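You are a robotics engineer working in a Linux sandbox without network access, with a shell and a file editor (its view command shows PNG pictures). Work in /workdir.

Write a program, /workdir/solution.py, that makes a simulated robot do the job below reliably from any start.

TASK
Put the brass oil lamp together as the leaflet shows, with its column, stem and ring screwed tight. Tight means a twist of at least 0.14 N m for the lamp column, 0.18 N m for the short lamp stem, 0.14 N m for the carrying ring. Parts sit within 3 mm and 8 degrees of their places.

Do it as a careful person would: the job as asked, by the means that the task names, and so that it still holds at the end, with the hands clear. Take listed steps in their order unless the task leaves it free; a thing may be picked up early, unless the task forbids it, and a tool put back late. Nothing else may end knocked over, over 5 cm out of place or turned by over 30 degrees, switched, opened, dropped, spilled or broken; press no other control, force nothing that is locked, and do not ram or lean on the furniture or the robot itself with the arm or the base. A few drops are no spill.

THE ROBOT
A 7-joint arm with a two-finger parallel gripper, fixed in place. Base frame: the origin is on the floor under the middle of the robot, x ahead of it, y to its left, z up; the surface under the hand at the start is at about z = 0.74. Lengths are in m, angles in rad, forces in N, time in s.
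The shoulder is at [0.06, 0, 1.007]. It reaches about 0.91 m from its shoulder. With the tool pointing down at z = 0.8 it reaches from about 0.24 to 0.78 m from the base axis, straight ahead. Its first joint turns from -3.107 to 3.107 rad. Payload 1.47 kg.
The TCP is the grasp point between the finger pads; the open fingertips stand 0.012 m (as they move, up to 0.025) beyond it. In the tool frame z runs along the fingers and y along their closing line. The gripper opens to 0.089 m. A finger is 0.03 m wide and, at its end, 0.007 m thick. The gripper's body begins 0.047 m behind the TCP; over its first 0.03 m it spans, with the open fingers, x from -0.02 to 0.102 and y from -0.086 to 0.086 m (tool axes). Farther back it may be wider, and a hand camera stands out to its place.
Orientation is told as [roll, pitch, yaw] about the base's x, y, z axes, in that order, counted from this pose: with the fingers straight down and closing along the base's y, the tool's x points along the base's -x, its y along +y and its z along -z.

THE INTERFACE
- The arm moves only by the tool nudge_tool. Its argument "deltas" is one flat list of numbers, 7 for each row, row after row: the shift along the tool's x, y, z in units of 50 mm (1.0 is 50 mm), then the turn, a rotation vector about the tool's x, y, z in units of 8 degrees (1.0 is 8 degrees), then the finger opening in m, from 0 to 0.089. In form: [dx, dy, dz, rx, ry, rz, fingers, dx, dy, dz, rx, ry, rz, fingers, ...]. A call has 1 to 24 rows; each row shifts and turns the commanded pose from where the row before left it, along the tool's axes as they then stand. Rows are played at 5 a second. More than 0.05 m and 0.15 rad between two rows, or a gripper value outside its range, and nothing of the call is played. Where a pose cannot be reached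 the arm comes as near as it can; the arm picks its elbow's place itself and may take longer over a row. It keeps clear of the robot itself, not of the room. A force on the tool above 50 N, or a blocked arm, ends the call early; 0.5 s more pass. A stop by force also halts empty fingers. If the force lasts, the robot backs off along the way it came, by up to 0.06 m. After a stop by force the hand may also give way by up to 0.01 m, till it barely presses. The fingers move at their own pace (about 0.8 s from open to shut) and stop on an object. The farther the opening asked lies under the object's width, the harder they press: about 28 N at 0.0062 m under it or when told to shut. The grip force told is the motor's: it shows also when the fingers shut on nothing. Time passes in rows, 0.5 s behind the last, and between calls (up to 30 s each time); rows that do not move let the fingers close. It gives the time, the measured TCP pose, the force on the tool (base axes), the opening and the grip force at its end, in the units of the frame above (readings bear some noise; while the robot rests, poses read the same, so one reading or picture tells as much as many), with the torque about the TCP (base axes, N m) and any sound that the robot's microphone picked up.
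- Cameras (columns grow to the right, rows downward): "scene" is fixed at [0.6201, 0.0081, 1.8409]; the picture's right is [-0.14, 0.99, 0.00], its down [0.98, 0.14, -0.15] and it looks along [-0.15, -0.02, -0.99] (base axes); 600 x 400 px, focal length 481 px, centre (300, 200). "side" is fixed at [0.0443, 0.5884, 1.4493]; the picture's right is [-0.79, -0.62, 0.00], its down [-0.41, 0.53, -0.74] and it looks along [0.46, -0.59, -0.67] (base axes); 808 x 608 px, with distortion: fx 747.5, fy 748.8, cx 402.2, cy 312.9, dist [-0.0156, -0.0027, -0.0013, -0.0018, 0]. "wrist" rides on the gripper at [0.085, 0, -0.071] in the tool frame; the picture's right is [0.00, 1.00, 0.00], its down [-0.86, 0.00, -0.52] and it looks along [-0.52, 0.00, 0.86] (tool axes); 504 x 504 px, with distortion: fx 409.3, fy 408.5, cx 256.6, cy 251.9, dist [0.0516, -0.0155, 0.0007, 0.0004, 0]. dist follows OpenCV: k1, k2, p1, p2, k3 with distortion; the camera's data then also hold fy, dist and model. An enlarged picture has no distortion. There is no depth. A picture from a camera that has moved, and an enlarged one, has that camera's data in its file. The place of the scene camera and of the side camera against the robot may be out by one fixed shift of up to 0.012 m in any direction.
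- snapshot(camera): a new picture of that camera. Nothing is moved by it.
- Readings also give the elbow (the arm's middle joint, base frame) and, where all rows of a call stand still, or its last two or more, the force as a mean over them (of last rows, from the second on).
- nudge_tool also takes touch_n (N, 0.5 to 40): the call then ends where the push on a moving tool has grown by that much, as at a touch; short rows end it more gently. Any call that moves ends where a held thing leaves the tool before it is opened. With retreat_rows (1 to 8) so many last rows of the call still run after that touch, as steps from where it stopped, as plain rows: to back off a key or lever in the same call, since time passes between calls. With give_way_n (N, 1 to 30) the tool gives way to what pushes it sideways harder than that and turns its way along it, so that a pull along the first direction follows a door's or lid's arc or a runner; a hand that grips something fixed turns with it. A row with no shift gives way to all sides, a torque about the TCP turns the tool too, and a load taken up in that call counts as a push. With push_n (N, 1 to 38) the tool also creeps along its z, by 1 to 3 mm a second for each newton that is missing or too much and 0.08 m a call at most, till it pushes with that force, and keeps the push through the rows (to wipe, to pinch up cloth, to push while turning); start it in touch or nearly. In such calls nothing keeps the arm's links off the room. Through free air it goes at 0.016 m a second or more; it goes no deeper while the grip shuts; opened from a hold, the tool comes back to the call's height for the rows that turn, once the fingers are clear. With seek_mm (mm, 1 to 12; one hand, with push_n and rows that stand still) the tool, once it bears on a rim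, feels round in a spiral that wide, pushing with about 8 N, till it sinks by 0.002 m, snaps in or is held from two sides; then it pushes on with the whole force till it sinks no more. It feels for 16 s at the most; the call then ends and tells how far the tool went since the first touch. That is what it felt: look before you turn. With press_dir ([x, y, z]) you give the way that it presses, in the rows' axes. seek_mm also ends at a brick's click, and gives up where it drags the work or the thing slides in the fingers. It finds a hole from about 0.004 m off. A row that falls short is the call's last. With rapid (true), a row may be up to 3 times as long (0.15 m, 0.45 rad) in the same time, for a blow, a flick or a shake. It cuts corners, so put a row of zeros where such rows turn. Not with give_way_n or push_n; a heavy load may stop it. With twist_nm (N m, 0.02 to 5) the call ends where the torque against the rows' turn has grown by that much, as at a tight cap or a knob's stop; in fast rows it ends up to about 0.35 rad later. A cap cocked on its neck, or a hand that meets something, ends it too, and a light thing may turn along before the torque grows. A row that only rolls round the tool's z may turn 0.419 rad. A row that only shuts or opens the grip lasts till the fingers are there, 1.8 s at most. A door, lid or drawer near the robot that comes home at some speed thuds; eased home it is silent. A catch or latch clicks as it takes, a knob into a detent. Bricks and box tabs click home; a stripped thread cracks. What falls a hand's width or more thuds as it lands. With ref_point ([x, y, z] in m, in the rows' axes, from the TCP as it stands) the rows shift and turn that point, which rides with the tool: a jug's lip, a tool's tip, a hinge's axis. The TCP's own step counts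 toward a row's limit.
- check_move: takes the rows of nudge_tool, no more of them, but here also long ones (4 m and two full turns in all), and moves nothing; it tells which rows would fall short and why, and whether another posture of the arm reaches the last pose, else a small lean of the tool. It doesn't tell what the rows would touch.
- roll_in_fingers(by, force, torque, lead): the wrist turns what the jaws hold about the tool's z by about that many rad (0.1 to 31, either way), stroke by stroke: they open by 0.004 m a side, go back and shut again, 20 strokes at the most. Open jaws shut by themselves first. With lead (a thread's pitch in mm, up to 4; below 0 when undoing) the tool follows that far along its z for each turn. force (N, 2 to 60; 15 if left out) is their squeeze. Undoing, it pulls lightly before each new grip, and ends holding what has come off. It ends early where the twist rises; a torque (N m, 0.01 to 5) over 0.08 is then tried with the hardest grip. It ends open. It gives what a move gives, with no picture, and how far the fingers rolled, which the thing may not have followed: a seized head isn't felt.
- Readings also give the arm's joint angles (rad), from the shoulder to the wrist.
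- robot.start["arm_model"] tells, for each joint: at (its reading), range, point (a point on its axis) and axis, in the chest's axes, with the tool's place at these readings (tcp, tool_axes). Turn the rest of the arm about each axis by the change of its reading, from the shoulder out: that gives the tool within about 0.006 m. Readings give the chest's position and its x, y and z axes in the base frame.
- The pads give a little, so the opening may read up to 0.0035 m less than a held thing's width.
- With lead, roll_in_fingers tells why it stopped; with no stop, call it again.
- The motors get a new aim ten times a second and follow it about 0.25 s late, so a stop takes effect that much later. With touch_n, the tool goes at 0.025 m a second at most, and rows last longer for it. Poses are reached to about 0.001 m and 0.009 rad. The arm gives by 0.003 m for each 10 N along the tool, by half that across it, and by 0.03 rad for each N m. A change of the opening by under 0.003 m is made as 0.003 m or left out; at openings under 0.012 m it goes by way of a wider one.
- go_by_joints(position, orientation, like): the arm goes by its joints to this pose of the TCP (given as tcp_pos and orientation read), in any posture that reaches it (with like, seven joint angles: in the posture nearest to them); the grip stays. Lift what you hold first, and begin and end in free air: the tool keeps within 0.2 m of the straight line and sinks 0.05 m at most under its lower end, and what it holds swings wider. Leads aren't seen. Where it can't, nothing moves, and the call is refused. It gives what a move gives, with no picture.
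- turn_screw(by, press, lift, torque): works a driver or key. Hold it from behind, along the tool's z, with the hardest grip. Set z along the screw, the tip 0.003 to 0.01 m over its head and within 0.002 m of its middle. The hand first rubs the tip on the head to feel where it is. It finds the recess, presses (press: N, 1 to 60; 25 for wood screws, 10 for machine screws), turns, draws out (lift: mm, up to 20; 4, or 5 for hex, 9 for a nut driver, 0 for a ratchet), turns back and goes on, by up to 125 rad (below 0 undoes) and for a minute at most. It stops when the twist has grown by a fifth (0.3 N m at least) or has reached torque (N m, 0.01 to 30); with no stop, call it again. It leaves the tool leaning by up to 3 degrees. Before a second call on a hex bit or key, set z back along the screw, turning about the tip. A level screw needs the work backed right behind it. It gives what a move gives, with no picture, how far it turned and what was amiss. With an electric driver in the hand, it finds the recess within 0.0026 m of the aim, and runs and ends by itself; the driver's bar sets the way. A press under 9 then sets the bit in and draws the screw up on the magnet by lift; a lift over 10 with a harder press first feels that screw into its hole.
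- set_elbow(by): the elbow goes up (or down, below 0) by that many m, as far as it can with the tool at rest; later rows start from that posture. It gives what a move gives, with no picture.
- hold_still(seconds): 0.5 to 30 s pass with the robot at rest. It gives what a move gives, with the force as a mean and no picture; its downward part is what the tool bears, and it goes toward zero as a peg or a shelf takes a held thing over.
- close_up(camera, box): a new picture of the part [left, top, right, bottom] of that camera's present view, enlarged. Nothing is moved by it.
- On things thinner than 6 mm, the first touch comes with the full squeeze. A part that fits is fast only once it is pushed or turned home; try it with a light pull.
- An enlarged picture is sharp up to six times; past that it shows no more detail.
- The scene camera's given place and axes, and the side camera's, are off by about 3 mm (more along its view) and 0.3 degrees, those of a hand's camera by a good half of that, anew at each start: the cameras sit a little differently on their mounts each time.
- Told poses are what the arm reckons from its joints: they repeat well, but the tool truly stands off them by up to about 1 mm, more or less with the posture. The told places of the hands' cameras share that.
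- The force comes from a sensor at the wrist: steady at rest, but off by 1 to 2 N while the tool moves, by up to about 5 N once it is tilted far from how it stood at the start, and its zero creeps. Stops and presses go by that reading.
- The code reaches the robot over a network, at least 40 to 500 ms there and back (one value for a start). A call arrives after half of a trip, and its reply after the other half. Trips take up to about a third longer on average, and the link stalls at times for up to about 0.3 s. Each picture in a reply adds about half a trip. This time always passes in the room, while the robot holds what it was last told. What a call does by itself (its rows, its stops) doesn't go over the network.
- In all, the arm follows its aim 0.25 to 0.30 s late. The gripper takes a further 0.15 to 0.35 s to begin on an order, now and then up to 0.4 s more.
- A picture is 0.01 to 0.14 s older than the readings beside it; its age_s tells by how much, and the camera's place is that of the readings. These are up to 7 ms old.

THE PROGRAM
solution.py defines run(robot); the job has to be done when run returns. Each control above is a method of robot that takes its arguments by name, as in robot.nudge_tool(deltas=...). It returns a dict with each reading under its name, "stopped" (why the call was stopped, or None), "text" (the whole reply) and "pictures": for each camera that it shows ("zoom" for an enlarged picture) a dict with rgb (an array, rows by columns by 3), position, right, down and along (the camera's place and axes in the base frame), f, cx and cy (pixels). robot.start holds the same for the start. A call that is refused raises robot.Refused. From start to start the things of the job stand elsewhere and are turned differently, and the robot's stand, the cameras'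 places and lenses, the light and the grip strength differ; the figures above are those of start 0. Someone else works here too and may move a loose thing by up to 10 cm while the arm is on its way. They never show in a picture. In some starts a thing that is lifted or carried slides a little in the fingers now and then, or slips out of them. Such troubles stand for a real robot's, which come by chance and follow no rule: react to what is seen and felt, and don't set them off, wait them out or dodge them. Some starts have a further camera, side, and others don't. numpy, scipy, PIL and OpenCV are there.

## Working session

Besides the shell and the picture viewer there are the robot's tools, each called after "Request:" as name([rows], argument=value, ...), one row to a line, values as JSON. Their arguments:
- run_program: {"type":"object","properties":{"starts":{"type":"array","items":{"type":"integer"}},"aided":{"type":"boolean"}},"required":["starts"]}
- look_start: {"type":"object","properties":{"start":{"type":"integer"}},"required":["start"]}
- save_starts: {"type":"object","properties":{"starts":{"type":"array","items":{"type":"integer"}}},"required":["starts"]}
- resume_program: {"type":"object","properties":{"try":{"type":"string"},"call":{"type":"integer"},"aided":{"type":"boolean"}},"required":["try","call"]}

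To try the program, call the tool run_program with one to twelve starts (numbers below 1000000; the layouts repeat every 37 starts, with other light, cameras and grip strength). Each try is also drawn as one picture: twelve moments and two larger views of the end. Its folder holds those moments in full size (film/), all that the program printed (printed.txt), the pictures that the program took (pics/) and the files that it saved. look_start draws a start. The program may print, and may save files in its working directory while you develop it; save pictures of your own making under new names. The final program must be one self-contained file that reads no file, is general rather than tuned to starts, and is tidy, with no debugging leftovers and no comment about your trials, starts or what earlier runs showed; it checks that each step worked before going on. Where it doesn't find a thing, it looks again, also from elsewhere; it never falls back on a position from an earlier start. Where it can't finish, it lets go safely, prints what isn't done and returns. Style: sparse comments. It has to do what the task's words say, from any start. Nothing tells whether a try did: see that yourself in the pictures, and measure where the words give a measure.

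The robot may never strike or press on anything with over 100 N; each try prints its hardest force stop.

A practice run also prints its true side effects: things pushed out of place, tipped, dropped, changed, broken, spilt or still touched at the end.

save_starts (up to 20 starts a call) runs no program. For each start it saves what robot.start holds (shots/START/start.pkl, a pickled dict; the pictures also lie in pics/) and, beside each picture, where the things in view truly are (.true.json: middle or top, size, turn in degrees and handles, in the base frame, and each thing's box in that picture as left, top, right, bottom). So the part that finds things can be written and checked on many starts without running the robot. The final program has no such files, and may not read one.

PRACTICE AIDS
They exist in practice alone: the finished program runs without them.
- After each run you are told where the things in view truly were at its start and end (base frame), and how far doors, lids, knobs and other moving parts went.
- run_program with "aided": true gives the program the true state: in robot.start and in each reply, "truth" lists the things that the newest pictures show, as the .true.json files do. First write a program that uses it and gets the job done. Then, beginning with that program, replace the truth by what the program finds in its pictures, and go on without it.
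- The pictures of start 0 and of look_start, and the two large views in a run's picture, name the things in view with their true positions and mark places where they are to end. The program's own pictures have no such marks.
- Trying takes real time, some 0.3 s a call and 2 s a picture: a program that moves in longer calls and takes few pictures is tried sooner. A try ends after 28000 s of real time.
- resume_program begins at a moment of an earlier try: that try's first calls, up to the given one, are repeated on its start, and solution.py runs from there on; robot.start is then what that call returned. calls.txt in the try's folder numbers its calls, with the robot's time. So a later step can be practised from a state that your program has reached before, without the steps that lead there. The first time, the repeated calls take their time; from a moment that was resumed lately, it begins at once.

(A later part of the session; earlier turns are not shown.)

View /workdir/view/a.png

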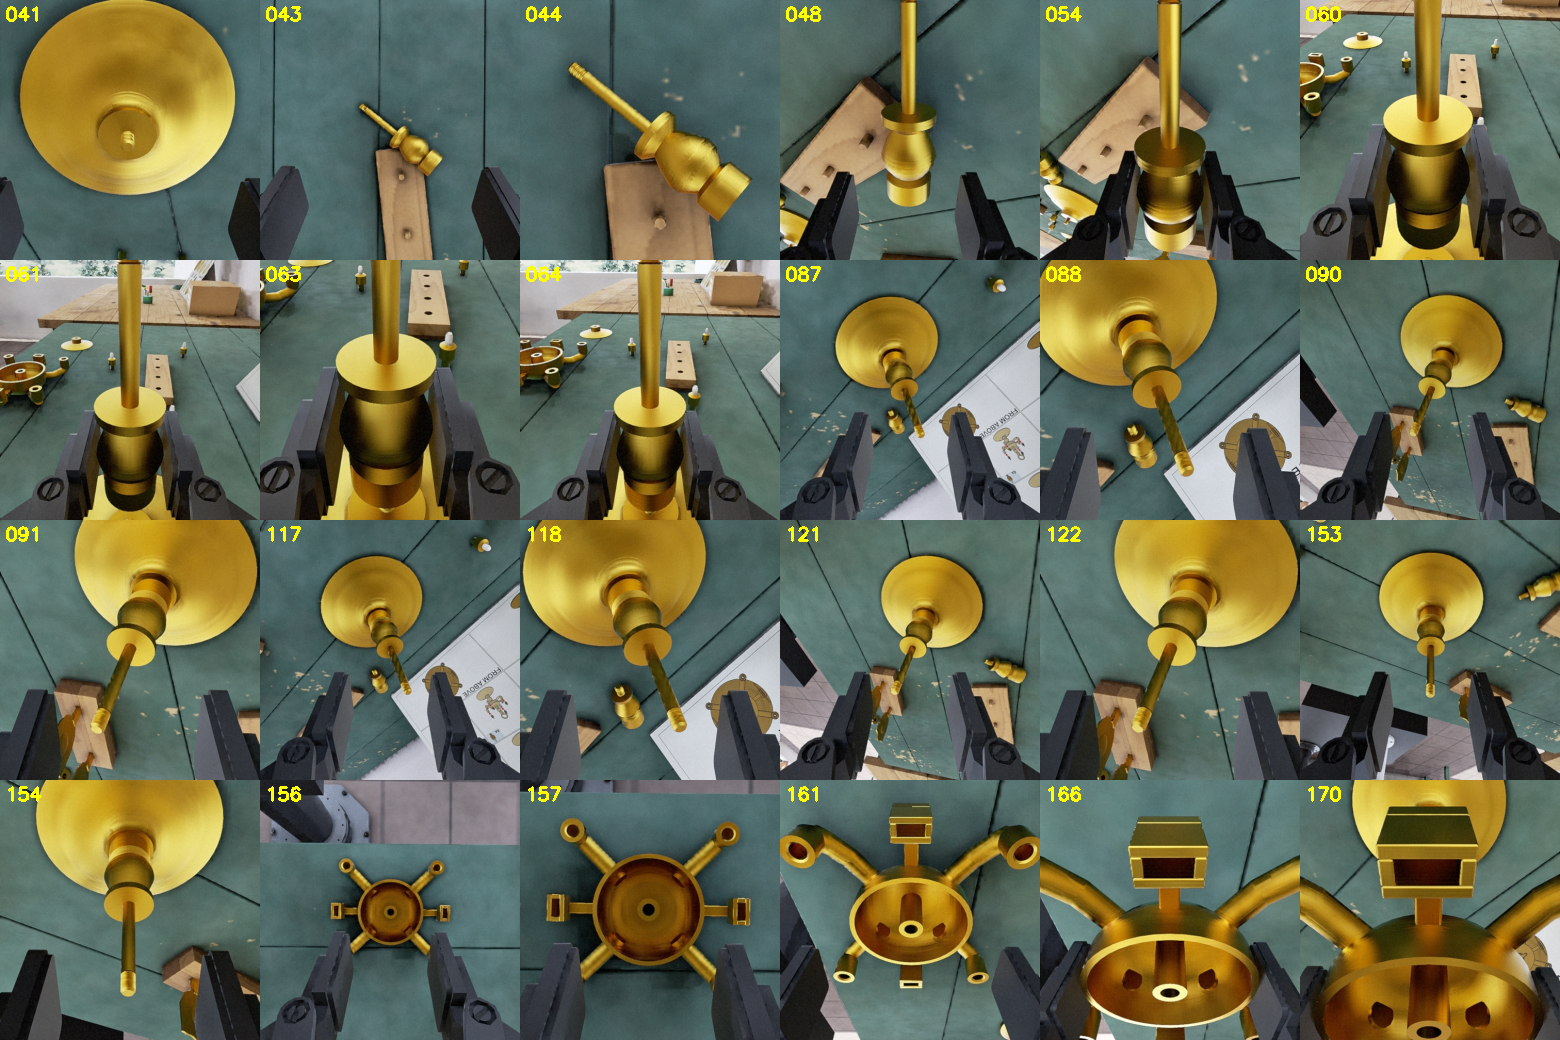

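View /workdir/view/b.png

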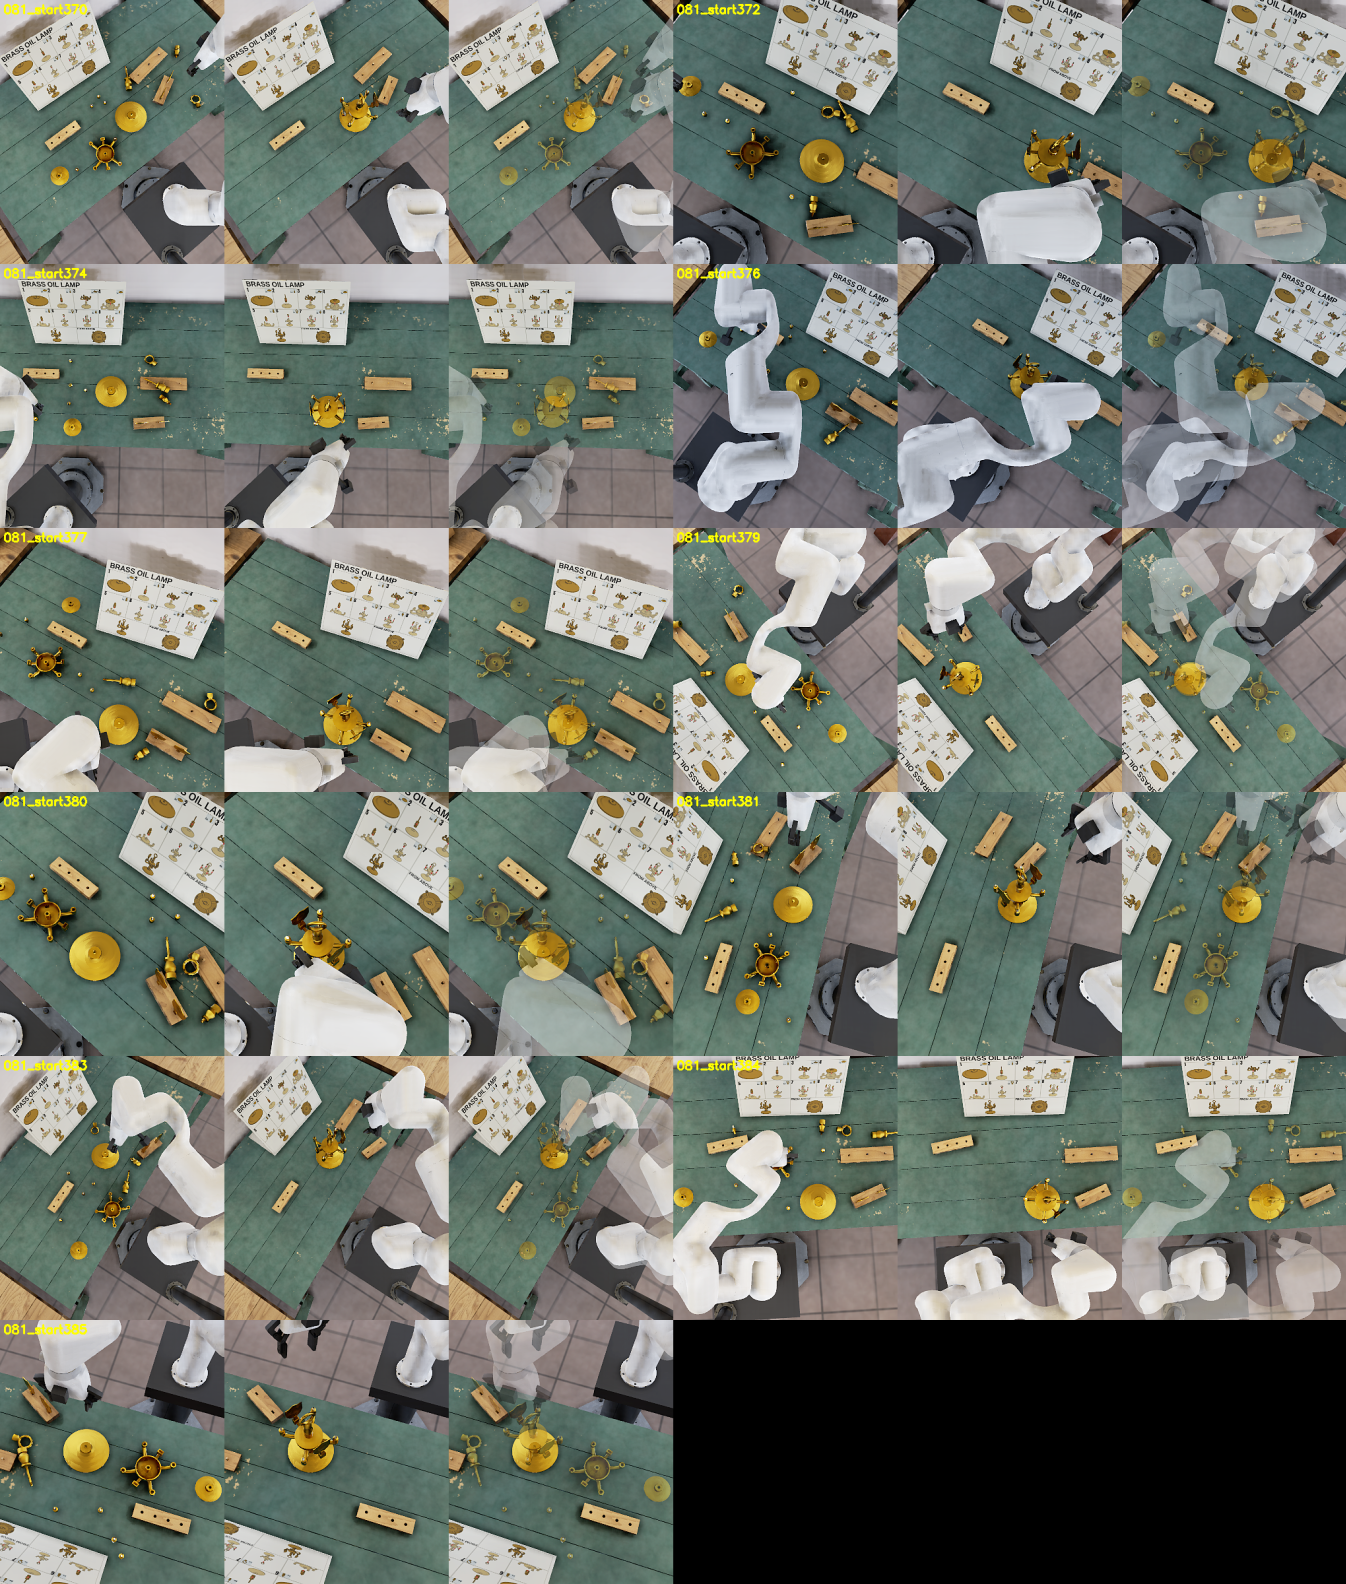

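```bash
cd /workdir && md5sum solution.py && wc -l solution.py && cat dev/hook.py | wc -c && ls
```

```text
d4f4d9630d5bd5c327c15a7f8d500b04  solution.py
2126 solution.py
0
__pycache__
dev
pics
runs
shots
solution.py
src
start0
view
```

Request:
run_program(starts=[386,388,389,390,391,394,395,396,397,398])

```text
start 386: the program ran to its end; ended at 942 s after 531 calls; force stops 0; side effects: none; picture: runs/082_start386/film.png
truly, at the start (base frame, m): lamp foot middle [0.393, -0.155, 0.762], turned -171.0 degrees; four-beaked oil font middle [0.61, -0.093, 0.758], turned 9.0 degrees; wick holder middle [0.495, 0.095, 0.758], turned -17.0 degrees; wick holder middle [0.489, 0.279, 0.758], turned 60.0 degrees; wick holder middle [0.367, -0.019, 0.758], turned 118.0 degrees; wick holder middle [0.461, -0.031, 0.758], turned 72.0 degrees; font lid middle [0.39, 0.082, 0.75], turned 113.0 degrees; lamp shade middle [0.394, -0.302, 0.793], turned -92.0 degrees; lamp shade middle [0.39, -0.391, 0.793], turned -92.0 degrees; lamp column middle [0.556, -0.26, 0.756], turned 104.0 degrees; short lamp stem middle [0.673, -0.404, 0.754], turned -17.0 degrees; carrying ring middle [0.541, -0.553, 0.748], turned -5.0 degrees; wick block middle [0.59, 0.13, 0.749], turned -90.0 degrees
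truly, at the end (base frame, m): lamp foot middle [0.393, -0.156, 0.762], turned -172.0 degrees; four-beaked oil font middle [0.393, -0.156, 0.85], turned 52.0 degrees; wick holder middle [0.47, -0.146, 0.875], turned -24.0 degrees; wick holder middle [0.315, -0.166, 0.875], turned -47.0 degrees; wick holder middle [0.382, -0.078, 0.875], turned 111.0 degrees; wick holder middle [0.403, -0.233, 0.875], turned 46.0 degrees; font lid middle [0.394, -0.156, 0.876], turned 77.0 degrees; lamp shade middle [0.353, -0.209, 0.9], turned -38.0 degrees; lamp shade middle [0.433, -0.103, 0.9], turned 142.0 degrees; lamp column middle [0.393, -0.156, 0.835], turned 52.0 degrees; short lamp stem middle [0.393, -0.156, 0.917], turned -17.0 degrees; carrying ring middle [0.393, -0.156, 0.969], turned -156.0 degrees; shade block middle [0.392, -0.346, 0.751], turned -92.0 degrees
The column is tight at 0.23 N m.
The stem is tight at 0.33 N m.
The ring is tight at 0.36 N m.
Setback: the shade has shifted in the fingers.
Setback: the shade has shifted in the fingers.

start 388: the program ran to its end; ended at 711 s after 490 calls; force stops 0; side effects: none; picture: runs/082_start388/film.png
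truly, at the start (base frame, m): lamp foot middle [0.534, 0.162, 0.762], turned -11.0 degrees; four-beaked oil font middle [0.292, 0.359, 0.758], turned 140.0 degrees; wick holder middle [0.471, 0.351, 0.758], turned 106.0 degrees; wick holder middle [0.367, 0.44, 0.758], turned 0.0 degrees; wick holder middle [0.458, 0.6, 0.758], turned 42.0 degrees; wick holder middle [0.591, 0.406, 0.758], turned 68.0 degrees; font lid middle [0.192, 0.539, 0.75], turned 104.0 degrees; lamp shade middle [0.635, 0.022, 0.793], turned -20.0 degrees; lamp shade middle [0.72, -0.009, 0.793], turned -20.0 degrees; lamp column middle [0.854, 0.084, 0.769], turned -42.0 degrees; short lamp stem middle [0.786, -0.059, 0.754], turned 26.0 degrees; carrying ring middle [0.627, -0.103, 0.748], turned -124.0 degrees; wick block middle [0.396, 0.509, 0.749], turned -45.0 degrees
truly, at the end (base frame, m): lamp foot middle [0.534, 0.162, 0.762], turned -12.0 degrees; four-beaked oil font middle [0.535, 0.163, 0.85], turned 128.0 degrees; wick holder middle [0.457, 0.171, 0.875], turned 94.0 degrees; wick holder middle [0.525, 0.085, 0.875], turned -52.0 degrees; wick holder middle [0.613, 0.153, 0.875], turned -49.0 degrees; wick holder middle [0.544, 0.24, 0.875], turned 77.0 degrees; font lid middle [0.535, 0.163, 0.876], turned 30.0 degrees; lamp shade middle [0.576, 0.111, 0.9], turned 38.0 degrees; lamp shade middle [0.494, 0.215, 0.9], turned -142.0 degrees; lamp column middle [0.534, 0.162, 0.835], turned -45.0 degrees; short lamp stem middle [0.534, 0.162, 0.917], turned 44.0 degrees; carrying ring middle [0.534, 0.162, 0.969], turned -158.0 degrees; shade block middle [0.678, 0.007, 0.751], turned -20.0 degrees
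The column is tight at 0.24 N m.
Setback: the font is not where it was.
The stem is tight at 0.31 N m.
The ring is tight at 0.35 N m.

start 389: the program ran to its end; ended at 391 s after 273 calls; force stops 0; side effects: none; picture: runs/082_start389/film.png
truly, at the start (base frame, m): lamp foot middle [0.455, -0.011, 0.762], turned 71.0 degrees; four-beaked oil font middle [0.411, 0.188, 0.758], turned -90.0 degrees; wick holder middle [0.384, 0.328, 0.758], turned 6.0 degrees; wick holder middle [0.615, 0.045, 0.758], turned -47.0 degrees; wick holder middle [0.608, 0.18, 0.758], turned -138.0 degrees; wick holder middle [0.455, 0.325, 0.758], turned 55.0 degrees; font lid middle [0.596, 0.426, 0.75], turned 122.0 degrees; lamp shade middle [0.285, -0.19, 0.793], turned -84.0 degrees; lamp shade middle [0.295, -0.279, 0.793], turned -84.0 degrees; lamp column middle [0.609, -0.065, 0.756], turned 153.0 degrees; short lamp stem middle [0.441, -0.387, 0.754], turned 20.0 degrees; carrying ring middle [0.462, -0.282, 0.748], turned 80.0 degrees; shade block middle [0.29, -0.235, 0.751], turned -84.0 degrees
truly, at the end (base frame, m): lamp foot middle [0.455, -0.01, 0.762], turned 72.0 degrees; four-beaked oil font middle [0.411, 0.188, 0.758], turned -90.0 degrees; wick holder middle [0.384, 0.328, 0.758], turned 6.0 degrees; wick holder middle [0.615, 0.045, 0.758], turned -47.0 degrees; wick holder middle [0.608, 0.18, 0.758], turned -138.0 degrees; wick holder middle [0.455, 0.325, 0.758], turned 55.0 degrees; font lid middle [0.596, 0.426, 0.75], turned 122.0 degrees; lamp shade middle [0.285, -0.19, 0.793], turned -84.0 degrees; lamp shade middle [0.295, -0.279, 0.793], turned -84.0 degrees; lamp column middle [0.455, -0.01, 0.839],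 turned 112.0 degrees; short lamp stem middle [0.441, -0.387, 0.754], turned 20.0 degrees; carrying ring middle [0.462, -0.282, 0.748], turned 80.0 degrees; wick block middle [0.54, 0.23, 0.749], turned -90.0 degrees; leaflet middle [0.764, 0.077, 0.873], turned -90.0 degrees; shade block middle [0.29, -0.235, 0.751], turned -84.0 degrees
Setback: the lamp is not where it was.
Setback: the fingers missed the column.
Setback: the column does not sit in its place.
Setback: the column cannot be made out.
Not done: column, font, lid, stem, ring, wick holder, wick holder, wick holder, wick holder, shade, shade; the column cannot be made out.

start 390: the program ran to its end; ended at 1092 s after 595 calls; force stops 0; side effects: none; picture: runs/082_start390/film.png
truly, at the start (base frame, m): lamp foot middle [0.54, 0.397, 0.762], turned -124.0 degrees; four-beaked oil font middle [0.281, 0.329, 0.758], turned 154.0 degrees; wick holder middle [0.29, 0.479, 0.758], turned -28.0 degrees; wick holder middle [0.479, 0.517, 0.758], turned 42.0 degrees; wick holder middle [0.394, 0.466, 0.758], turned -101.0 degrees; wick holder middle [0.403, 0.647, 0.758], turned -85.0 degrees; font lid middle [0.014, 0.666, 0.75], turned -166.0 degrees; lamp shade middle [0.565, 0.192, 0.793], turned -57.0 degrees; lamp shade middle [0.614, 0.117, 0.793], turned -57.0 degrees; lamp column middle [0.672, 0.338, 0.755], turned -130.0 degrees; short lamp stem middle [0.543, 0.135, 0.759], turned -84.0 degrees; carrying ring middle [0.722, 0.024, 0.748], turned 28.0 degrees; wick block middle [0.29, 0.615, 0.749], turned -45.0 degrees
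truly, at the end (base frame, m): lamp foot middle [0.495, 0.334, 0.762], turned -123.0 degrees; four-beaked oil font middle [0.495, 0.334, 0.85], turned 55.0 degrees; wick holder middle [0.508, 0.258, 0.875], turned -54.0 degrees; wick holder middle [0.572, 0.347, 0.875], turned 57.0 degrees; wick holder middle [0.482, 0.411, 0.875], turned -106.0 degrees; wick holder middle [0.419, 0.321, 0.875], turned -110.0 degrees; font lid middle [0.495, 0.335, 0.876], turned 128.0 degrees; lamp shade middle [0.534, 0.388, 0.9], turned -35.0 degrees; lamp shade middle [0.458, 0.28, 0.9], turned -35.0 degrees; lamp column middle [0.495, 0.334, 0.835], turned 165.0 degrees; short lamp stem middle [0.495, 0.334, 0.917], turned -38.0 degrees; carrying ring middle [0.495, 0.334, 0.969], turned 22.0 degrees; shade block middle [0.589, 0.154, 0.751], turned -57.0 degrees; peg board middle [0.679, 0.184, 0.751], turned -45.0 degrees
Setback: the column has shifted in the fingers.
Setback: the column stands too high to be screwed.
Setback: the column does not sit in its place.
The column is tight at 0.24 N m.
Setback: the font has shifted in the fingers.
The stem is tight at 0.29 N m.
The ring is tight at 0.31 N m.
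Setback: the shade has shifted in the fingers.
Setback: the shade has shifted in the fingers.
Setback: the shade does not sit in its place.

start 391: the program ran to its end; ended at 796 s after 528 calls; force stops 0; side effects: none; picture: runs/082_start391/film.png
truly, at the start (base frame, m): lamp foot middle [0.578, 0.407, 0.762], turned 82.0 degrees; four-beaked oil font middle [0.225, 0.451, 0.758], turned -76.0 degrees; wick holder middle [0.482, 0.501, 0.758], turned 86.0 degrees; wick holder middle [0.355, 0.756, 0.758], turned -157.0 degrees; wick holder middle [0.492, 0.56, 0.758], turned 61.0 degrees; wick holder middle [0.423, 0.219, 0.758], turned -93.0 degrees; font lid middle [0.197, 0.693, 0.75], turned 115.0 degrees; lamp shade middle [0.59, 0.131, 0.793], turned -45.0 degrees; lamp shade middle [0.654, 0.067, 0.793], turned -45.0 degrees; lamp column middle [0.57, 0.205, 0.756], turned -108.0 degrees; short lamp stem middle [0.523, 0.112, 0.753], turned -130.0 degrees; carrying ring middle [0.651, 0.166, 0.748], turned -98.0 degrees; shade block middle [0.622, 0.099, 0.751], turned -45.0 degrees
truly, at the end (base frame, m): lamp foot middle [0.438, 0.365, 0.762], turned 83.0 degrees; four-beaked oil font middle [0.438, 0.365, 0.85], turned -8.0 degrees; wick holder middle [0.391, 0.428, 0.875], turned 58.0 degrees; wick holder middle [0.376, 0.318, 0.875], turned -124.0 degrees; wick holder middle [0.501, 0.413, 0.875], turned 93.0 degrees; wick holder middle [0.485, 0.302, 0.875], turned -80.0 degrees; font lid middle [0.438, 0.365, 0.876], turned 60.0 degrees; lamp shade middle [0.505, 0.356, 0.9], turned -98.0 degrees; lamp shade middle [0.373, 0.374, 0.9], turned -98.0 degrees; lamp column middle [0.438, 0.365, 0.835],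 turned 114.0 degrees; short lamp stem middle [0.438, 0.365, 0.917], turned -88.0 degrees; carrying ring middle [0.438, 0.365, 0.969], turned -177.0 degrees; shade block middle [0.622, 0.099, 0.751], turned -45.0 degrees
The column is tight at 0.24 N m.
The stem is tight at 0.33 N m.
The ring is tight at 0.33 N m.

start 394: the program ran to its end; ended at 813 s after 555 calls; force stops 0; side effects: none; picture: runs/082_start394/film.png
truly, at the start (base frame, m): lamp foot middle [0.554, 0.306, 0.762], turned -127.0 degrees; four-beaked oil font middle [0.332, 0.25, 0.758], turned -151.0 degrees; wick holder middle [0.494, 0.501, 0.758], turned -73.0 degrees; wick holder middle [0.448, 0.37, 0.758], turned 28.0 degrees; wick holder middle [0.509, 0.451, 0.758], turned -24.0 degrees; wick holder middle [0.291, 0.471, 0.758], turned -114.0 degrees; font lid middle [0.166, 0.585, 0.75], turned -107.0 degrees; lamp shade middle [0.621, -0.037, 0.793], turned -23.0 degrees; lamp shade middle [0.704, -0.072, 0.793], turned -23.0 degrees; lamp column middle [0.62, 0.166, 0.756], turned 135.0 degrees; short lamp stem middle [0.781, 0.005, 0.754], turned 61.0 degrees; carrying ring middle [0.819, -0.066, 0.748], turned 57.0 degrees; shade block middle [0.662, -0.055, 0.751], turned -23.0 degrees
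truly, at the end (base frame, m): lamp foot middle [0.554, 0.306, 0.762], turned -127.0 degrees; four-beaked oil font middle [0.555, 0.306, 0.85], turned -95.0 degrees; wick holder middle [0.615, 0.356, 0.875], turned -49.0 degrees; wick holder middle [0.495, 0.257, 0.875], turned 13.0 degrees; wick holder middle [0.605, 0.247, 0.875], turned -39.0 degrees; wick holder middle [0.505, 0.366, 0.875], turned -130.0 degrees; font lid middle [0.554, 0.306, 0.876], turned -178.0 degrees; lamp shade middle [0.549, 0.241, 0.9], turned -5.0 degrees; lamp shade middle [0.56, 0.372, 0.9], turned 175.0 degrees; lamp column middle [0.554, 0.306, 0.835], turned -83.0 degrees; short lamp stem middle [0.554, 0.306, 0.917], turned -17.0 degrees; carrying ring middle [0.554, 0.306, 0.969], turned -169.0 degrees; shade block middle [0.662, -0.054, 0.751], turned -23.0 degrees; leaflet middle [0.75, 0.473, 0.873], turned -46.0 degrees
The column is tight at 0.23 N m.
Setback: the fingers missed the lid.
The stem is tight at 0.30 N m.
The ring is tight at 0.39 N m.

start 395: the program ran to its end; ended at 817 s after 527 calls; force stops 0; side effects: none; picture: runs/082_start395/film.png
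truly, at the start (base frame, m): lamp foot middle [0.516, 0.244, 0.762], turned 65.0 degrees; four-beaked oil font middle [0.384, 0.375, 0.758], turned -140.0 degrees; wick holder middle [0.475, 0.631, 0.758], turned -29.0 degrees; wick holder middle [0.233, 0.673, 0.758], turned -160.0 degrees; wick holder middle [0.592, 0.383, 0.758], turned -39.0 degrees; wick holder middle [0.373, 0.52, 0.758], turned -168.0 degrees; font lid middle [0.209, 0.52, 0.75], turned 163.0 degrees; lamp shade middle [0.651, 0.146, 0.793], turned -71.0 degrees; lamp shade middle [0.68, 0.061, 0.793], turned -71.0 degrees; lamp column middle [0.563, 0.017, 0.756], turned 173.0 degrees; short lamp stem middle [0.867, -0.006, 0.754], turned -127.0 degrees; carrying ring middle [0.866, 0.163, 0.753], turned 110.0 degrees; shade block middle [0.666, 0.103, 0.751], turned -71.0 degrees
truly, at the end (base frame, m): lamp foot middle [0.516, 0.244, 0.762], turned 65.0 degrees; four-beaked oil font middle [0.517, 0.244, 0.85], turned -23.0 degrees; wick holder middle [0.445, 0.215, 0.875], turned -31.0 degrees; wick holder middle [0.547, 0.172, 0.875], turned 136.0 degrees; wick holder middle [0.488, 0.317, 0.875], turned -62.0 degrees; wick holder middle [0.589, 0.273, 0.875], turned 130.0 degrees; font lid middle [0.517, 0.244, 0.876], turned 111.0 degrees; lamp shade middle [0.578, 0.219, 0.9], turned -113.0 degrees; lamp shade middle [0.456, 0.27, 0.9], turned 67.0 degrees; lamp column middle [0.516, 0.244, 0.835], turned 124.0 degrees; short lamp stem middle [0.516, 0.244, 0.917], turned -55.0 degrees; carrying ring middle [0.516, 0.244, 0.969], turned -173.0 degrees; shade block middle [0.665, 0.103, 0.751], turned -71.0 degrees
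The column is tight at 0.24 N m.
The stem is tight at 0.31 N m.
The ring is tight at 0.31 N m.

start 396: the program ran to its end; ended at 909 s after 517 calls; force stops 0; side effects: none; picture: runs/082_start396/film.png
truly, at the start (base frame, m): lamp foot middle [0.466, 0.339, 0.762], turned -39.0 degrees; four-beaked oil font middle [0.252, 0.442, 0.758], turned 113.0 degrees; wick holder middle [0.578, 0.43, 0.758], turned -38.0 degrees; wick holder middle [0.44, 0.51, 0.758], turned 149.0 degrees; wick holder middle [0.535, 0.513, 0.758], turned -85.0 degrees; wick holder middle [0.503, 0.471, 0.758], turned -44.0 degrees; font lid middle [0.244, 0.733, 0.75], turned -137.0 degrees; lamp shade middle [0.496, 0.094, 0.793], turned -34.0 degrees; lamp shade middle [0.571, 0.044, 0.793], turned -34.0 degrees; lamp column middle [0.509, 0.198, 0.756], turned -141.0 degrees; short lamp stem middle [0.583, 0.111, 0.754], turned -20.0 degrees; carrying ring middle [0.803, 0.028, 0.748], turned 79.0 degrees; wick block middle [0.361, 0.615, 0.749], turned -45.0 degrees
truly, at the end (base frame, m): lamp foot middle [0.466, 0.339, 0.762], turned -39.0 degrees; four-beaked oil font middle [0.466, 0.338, 0.85], turned 172.0 degrees; wick holder middle [0.514, 0.276, 0.875], turned -105.0 degrees; wick holder middle [0.419, 0.401, 0.875], turned 142.0 degrees; wick holder middle [0.404, 0.291, 0.875], turned -53.0 degrees; wick holder middle [0.529, 0.386, 0.875], turned -52.0 degrees; font lid middle [0.466, 0.338, 0.876], turned -166.0 degrees; lamp shade middle [0.402, 0.347, 0.9], turned 82.0 degrees; lamp shade middle [0.532, 0.33, 0.9], turned -98.0 degrees; lamp column middle [0.466, 0.339, 0.835], turned -39.0 degrees; short lamp stem middle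 [0.466, 0.339, 0.917], turned -41.0 degrees; carrying ring middle [0.466, 0.339, 0.969], turned 37.0 degrees; shade block middle [0.533, 0.069, 0.751], turned -34.0 degrees
The column is tight at 0.24 N m.
The stem is tight at 0.39 N m.
The ring is tight at 0.32 N m.

start 397: the program ran to its end; ended at 847 s after 522 calls; force stops 0; side effects: none; picture: runs/082_start397/film.png
truly, at the start (base frame, m): lamp foot middle [0.53, 0.232, 0.762], turned 2.0 degrees; four-beaked oil font middle [0.268, 0.423, 0.758], turned 159.0 degrees; wick holder middle [0.594, 0.44, 0.758], turned 167.0 degrees; wick holder middle [0.119, 0.541, 0.758], turned 180.0 degrees; wick holder middle [0.495, 0.489, 0.758], turned 27.0 degrees; wick holder middle [0.701, 0.286, 0.758], turned -64.0 degrees; font lid middle [0.428, 0.635, 0.75], turned -118.0 degrees; lamp shade middle [0.584, -0.045, 0.793], turned -22.0 degrees; lamp shade middle [0.668, -0.079, 0.793], turned -22.0 degrees; lamp column middle [0.71, 0.059, 0.756], turned -146.0 degrees; short lamp stem middle [0.852, 0.169, 0.754], turned 64.0 degrees; carrying ring middle [0.701, 0.156, 0.752], turned 104.0 degrees; wick block middle [0.396, 0.509, 0.749], turned -45.0 degrees
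truly, at the end (base frame, m): lamp foot middle [0.53, 0.232, 0.762], turned 2.0 degrees; four-beaked oil font middle [0.531, 0.232, 0.85], turned 71.0 degrees; wick holder middle [0.566, 0.163, 0.875], turned 139.0 degrees; wick holder middle [0.496, 0.302, 0.875], turned 132.0 degrees; wick holder middle [0.601, 0.267, 0.875], turned -43.0 degrees; wick holder middle [0.462, 0.198, 0.875], turned -133.0 degrees; font lid middle [0.531, 0.232, 0.876], turned -151.0 degrees; lamp shade middle [0.552, 0.295, 0.9], turned -19.0 degrees; lamp shade middle [0.51, 0.169, 0.9], turned 161.0 degrees; lamp column middle [0.53, 0.232, 0.835], turned 99.0 degrees; short lamp stem middle [0.53, 0.232, 0.917], turned -33.0 degrees; carrying ring middle [0.53, 0.232, 0.969], turned 44.0 degrees; shade block middle [0.626, -0.062, 0.751], turned -22.0 degrees
The column is tight at 0.25 N m.
The stem is tight at 0.33 N m.
The ring is tight at 0.36 N m.

start 398: the program ran to its end; ended at 768 s after 535 calls; force stops 0; side effects: none; picture: runs/082_start398/film.png
truly, at the start (base frame, m): lamp foot middle [0.516, 0.209, 0.762], turned -50.0 degrees; four-beaked oil font middle [0.369, 0.292, 0.758], turned 46.0 degrees; wick holder middle [0.431, 0.375, 0.758], turned -98.0 degrees; wick holder middle [0.545, 0.372, 0.758], turned 93.0 degrees; wick holder middle [0.479, 0.672, 0.758], turned 85.0 degrees; wick holder middle [0.596, 0.286, 0.758], turned 152.0 degrees; font lid middle [0.185, 0.347, 0.75], turned -148.0 degrees; lamp shade middle [0.564, -0.001, 0.793], turned -48.0 degrees; lamp shade middle [0.625, -0.067, 0.793], turned -48.0 degrees; lamp column middle [0.802, 0.158, 0.756], turned 141.0 degrees; short lamp stem middle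 [0.635, 0.379, 0.753], turned -169.0 degrees; carrying ring middle [0.677, 0.163, 0.748], turned -103.0 degrees; wick block middle [0.396, 0.509, 0.749], turned -45.0 degrees
truly, at the end (base frame, m): lamp foot middle [0.516, 0.208, 0.762], turned -52.0 degrees; four-beaked oil font middle [0.517, 0.208, 0.85], turned 127.0 degrees; wick holder middle [0.506, 0.13, 0.875], turned -136.0 degrees; wick holder middle [0.594, 0.197, 0.875], turned 119.0 degrees; wick holder middle [0.439, 0.218, 0.875], turned 73.0 degrees; wick holder middle [0.527, 0.285, 0.875], turned 153.0 degrees; font lid middle [0.516, 0.208, 0.876], turned 166.0 degrees; lamp shade middle [0.477, 0.26, 0.9], turned 37.0 degrees; lamp shade middle [0.557, 0.155, 0.9], turned -143.0 degrees; lamp column middle [0.516, 0.208, 0.835], turned 102.0 degrees; short lamp stem middle [0.516, 0.208, 0.917], turned -87.0 degrees; carrying ring middle [0.516, 0.208, 0.969], turned -160.0 degrees; shade block middle [0.594, -0.034, 0.751], turned -48.0 degrees
The column is tight at 0.22 N m.
Setback: the font slipped out of the fingers.
Setback: the font has shifted in the fingers.
Setback: the stem has shifted in the fingers.
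The stem is tight at 0.32 N m.
The ring is tight at 0.31 N m.
Setback: the shade has shifted in the fingers.
```

View /workdir/runs/082_start389/film.png

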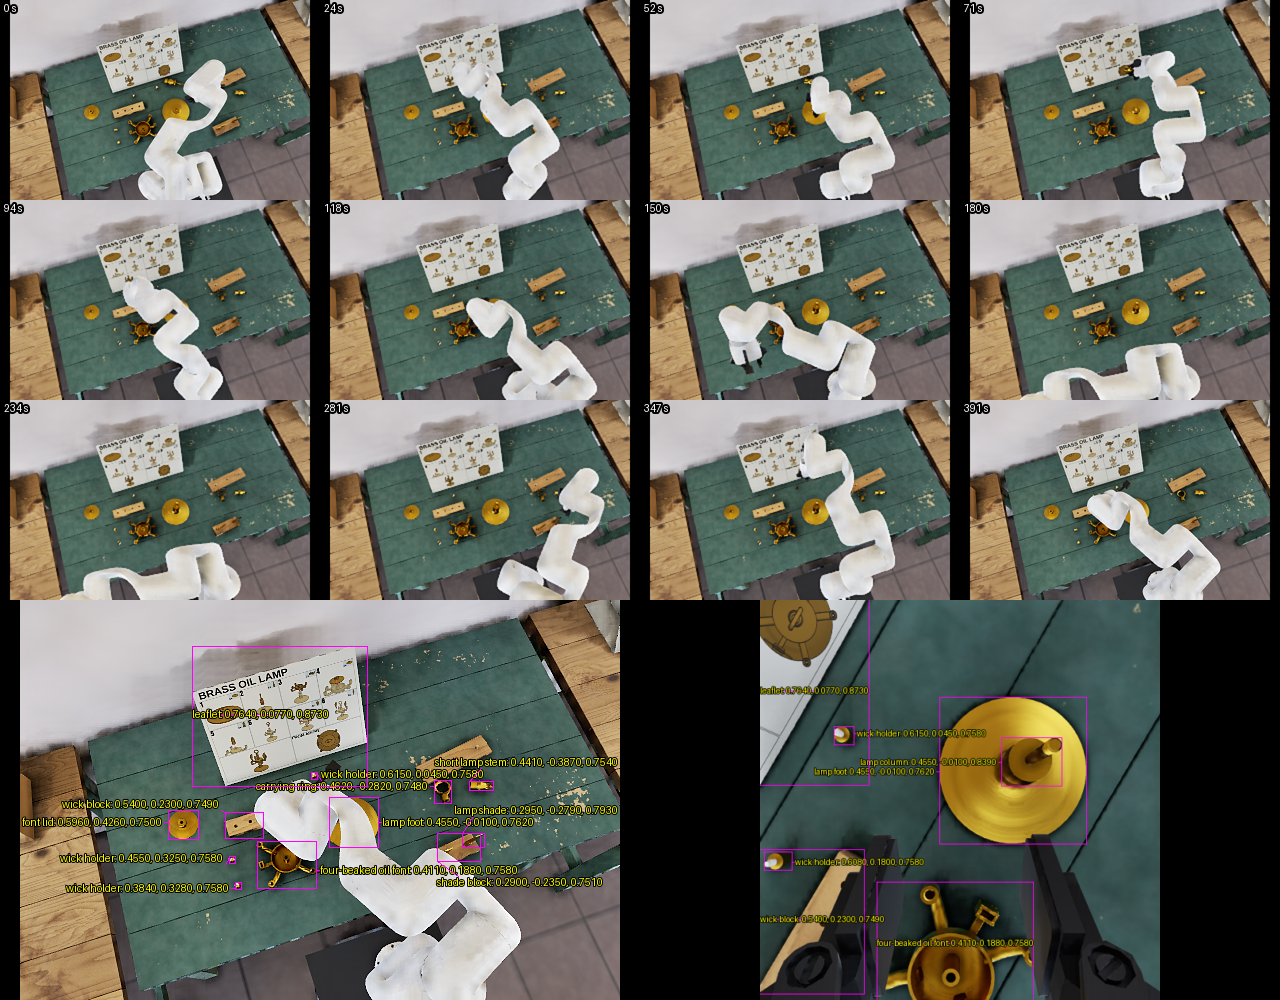

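```bash
cd /workdir && wc -l src/* && ls dev && ls runs/082_start389 && ls runs/082_start389/pics | wc -l && cut -c1-200 runs/082_start389/calls.txt | head -300
```

```text
   353 src/a_geom.py
   172 src/b_vision.py
   153 src/c_find.py
   383 src/d_arm.py
   179 src/e_plan.py
   926 src/f_job.py
  2166 total
__pycache__
armfit.py
boards.py
build.py
bundle.py
collect.py
dbg.py
dbgf.py
dbgf3.py
dl.py
ends.py
ev.sh
ex.py
faults.py
faults2.py
faults3.py
found0.pkl
found1.pkl
found13.pkl
found14.pkl
found3.pkl
found4.pkl
found9.pkl
geo.pkl
grid.py
holdset.py
hook.py
l.sh
lamp.py
leaf.py
log.sh
params.pkl
resume.txt
sheet.py
show.py
st.py
sub.py
summ.py
t1.py
t10.py
t2.py
t3.py
t4.py
t5.py
t6.py
t7.py
t8.py
t9.py
tfit.py
thold.py
tmp
tplan.py
tscene.py
tsurvey.py
viz.py
calls.txt
film
film.png
pics
printed.txt
solution.py
292
1 1.1 s nudge_tool
2 1.2 s close_up
3 1.4 s close_up
4 1.6 s close_up
5 1.7 s close_up
6 2.9 s nudge_tool
7 6.4 s go_by_joints
8 6.6 s close_up
9 6.7 s close_up
10 6.9 s close_up
11 7.1 s close_up
12 9.7 s go_by_joints
13 12.3 s go_by_joints
14 12.5 s close_up
15 12.7 s close_up
16 12.8 s close_up
17 13.0 s close_up
18 23.8 s go_by_joints
19 23.9 s close_up
20 25.1 s go_by_joints
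21 25.2 s close_up
22 26.3 s close_up
23 30.0 s go_by_joints
24 33.1 s go_by_joints
25 33.3 s close_up
26 38.7 s go_by_joints
27 38.9 s close_up
28 42.0 s go_by_joints
29 45.2 s go_by_joints
30 45.3 s close_up
31 48.5 s go_by_joints
32 48.6 s close_up
33 51.8 s go_by_joints
34 51.9 s close_up
35 55.4 s go_by_joints
36 55.6 s close_up
37 55.8 s close_up
38 58.1 s nudge_tool
39 59.9 s go_by_joints
40 61.7 s go_by_joints
41 61.8 s close_up
42 62.9 s nudge_tool
43 65.5 s nudge_tool
44 67.6 s nudge_tool
45 69.5 s nudge_tool
46 69.6 s close_up
47 70.9 s go_by_joints
48 72.7 s go_by_joints
49 74.5 s go_by_joints
50 75.5 s go_by_joints
51 75.7 s close_up
52 75.9 s close_up
53 77.4 s nudge_tool
54 77.5 s close_up
55 77.8 s close_up
56 79.4 s nudge_tool
57 80.9 s go_by_joints
58 81.1 s close_up
59 82.4 s go_by_joints
60 82.5 s close_up
61 84.2 s go_by_joints
62 84.3 s close_up
63 84.5 s close_up
64 86.1 s nudge_tool
65 86.3 s close_up
66 86.5 s close_up
67 87.9 s nudge_tool
68 89.0 s nudge_tool
69 91.4 s nudge_tool
70 92.9 s nudge_tool
71 93.8 s nudge_tool
72 95.7 s nudge_tool
73 97.1 s nudge_tool
74 98.3 s go_by_joints
75 105.1 s go_by_joints
76 106.2 s go_by_joints
77 108.1 s nudge_tool
78 110.0 s nudge_tool
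79 111.9 s nudge_tool
80 114.2 s nudge_tool
81 115.9 s nudge_tool
82 117.2 s go_by_joints
83 118.2 s go_by_joints
84 118.3 s close_up
85 118.6 s close_up
86 121.1 s go_by_joints
87 121.2 s close_up
88 121.4 s close_up
89 124.3 s go_by_joints
90 124.5 s close_up
91 124.6 s close_up
92 124.8 s close_up
93 125.0 s close_up
94 127.8 s go_by_joints
95 130.6 s go_by_joints
96 130.7 s close_up
97 130.9 s close_up
98 131.1 s close_up
99 131.3 s close_up
100 141.1 s go_by_joints
101 141.2 s close_up
102 143.9 s go_by_joints
103 144.0 s close_up
104 146.6 s go_by_joints
105 146.7 s close_up
106 149.8 s go_by_joints
107 150.0 s close_up
108 154.2 s go_by_joints
109 154.3 s close_up
110 155.8 s go_by_joints
111 156.0 s close_up
112 158.4 s go_by_joints
113 158.6 s close_up
114 161.3 s go_by_joints
115 161.4 s close_up
116 164.1 s go_by_joints
117 164.2 s close_up
118 166.0 s go_by_joints
119 166.2 s close_up
120 169.2 s go_by_joints
121 169.3 s close_up
122 172.1 s go_by_joints
123 172.2 s close_up
124 175.1 s go_by_joints
125 175.3 s close_up
126 179.8 s go_by_joints
127 179.9 s close_up
128 180.1 s close_up
129 180.3 s close_up
130 180.5 s close_up
131 183.3 s go_by_joints
132 186.0 s go_by_joints
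133 186.1 s close_up
134 186.3 s close_up
135 186.5 s close_up
136 186.7 s close_up
137 196.2 s go_by_joints
138 196.3 s close_up
139 198.1 s go_by_joints
140 198.2 s close_up
141 200.5 s go_by_joints
142 200.7 s close_up
143 203.4 s go_by_joints
144 203.5 s close_up
145 207.7 s go_by_joints
146 207.8 s close_up
147 209.5 s go_by_joints
148 209.7 s close_up
149 211.3 s go_by_joints
150 211.5 s close_up
151 213.2 s go_by_joints
152 213.4 s close_up
153 216.2 s go_by_joints
154 216.3 s close_up
155 218.8 s go_by_joints
156 218.9 s close_up
157 221.9 s go_by_joints
158 222.1 s close_up
159 224.9 s go_by_joints
160 225.0 s close_up
161 228.9 s go_by_joints
162 229.1 s close_up
163 234.4 s go_by_joints
164 234.5 s close_up
165 234.7 s close_up
166 234.9 s close_up
167 235.1 s close_up
168 238.5 s go_by_joints
169 241.7 s go_by_joints
170 241.8 s close_up
171 242.0 s close_up
172 242.2 s close_up
173 242.4 s close_up
174 252.3 s go_by_joints
175 252.4 s close_up
176 255.0 s go_by_joints
177 255.1 s close_up
178 257.5 s go_by_joints
179 257.6 s close_up
180 260.0 s go_by_joints
181 260.1 s close_up
182 263.5 s go_by_joints
183 263.6 s close_up
184 266.0 s go_by_joints
185 266.1 s close_up
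186 267.9 s go_by_joints
187 268.1 s close_up
188 270.6 s go_by_joints
189 270.7 s close_up
190 273.4 s go_by_joints
191 273.5 s close_up
192 275.3 s go_by_joints
193 275.4 s close_up
194 278.4 s go_by_joints
195 278.6 s close_up
196 281.4 s go_by_joints
197 281.6 s close_up
198 284.5 s go_by_joints
199 284.6 s close_up
200 289.9 s go_by_joints
201 290.0 s close_up
202 290.2 s close_up
203 290.5 s close_up
204 290.7 s close_up
205 293.5 s go_by_joints
206 296.7 s go_by_joints
207 296.8 s close_up
208 297.0 s close_up
209 297.2 s close_up
210 297.4 s close_up
211 307.4 s go_by_joints
212 307.5 s close_up
213 310.3 s go_by_joints
214 310.4 s close_up
215 312.5 s go_by_joints
216 312.7 s close_up
217 315.0 s go_by_joints
218 315.1 s close_up
219 318.7 s go_by_joints
220 318.8 s close_up
221 320.4 s go_by_joints
222 320.5 s close_up
223 322.1 s go_by_joints
224 322.3 s close_up
225 324.1 s go_by_joints
226 324.3 s close_up
227 327.1 s go_by_joints
228 327.2 s close_up
229 329.0 s go_by_joints
230 329.1 s close_up
231 332.1 s go_by_joints
232 332.3 s close_up
233 334.3 s go_by_joints
234 334.4 s close_up
235 338.1 s go_by_joints
236 338.2 s close_up
237 343.5 s go_by_joints
238 343.8 s close_up
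239 343.9 s close_up
240 344.1 s close_up
241 344.3 s close_up
242 346.9 s go_by_joints
243 349.3 s go_by_joints
244 349.4 s close_up
245 349.7 s close_up
246 349.9 s close_up
247 350.1 s close_up
248 359.8 s go_by_joints
249 359.9 s close_up
250 362.5 s go_by_joints
251 362.6 s close_up
252 365.1 s go_by_joints
253 365.2 s close_up
254 368.1 s go_by_joints
255 368.3 s close_up
256 371.7 s go_by_joints
257 371.8 s close_up
258 373.4 s go_by_joints
259 373.5 s close_up
260 375.1 s go_by_joints
261 375.3 s close_up
262 378.0 s go_by_joints
263 378.1 s close_up
264 380.3 s go_by_joints
265 380.4 s close_up
266 382.4 s go_by_joints
267 382.5 s close_up
268 384.7 s go_by_joints
269 384.8 s close_up
270 387.6 s go_by_joints
271 387.8 s close_up
272 390.9 s go_by_joints
273 391.0 s close_up
```

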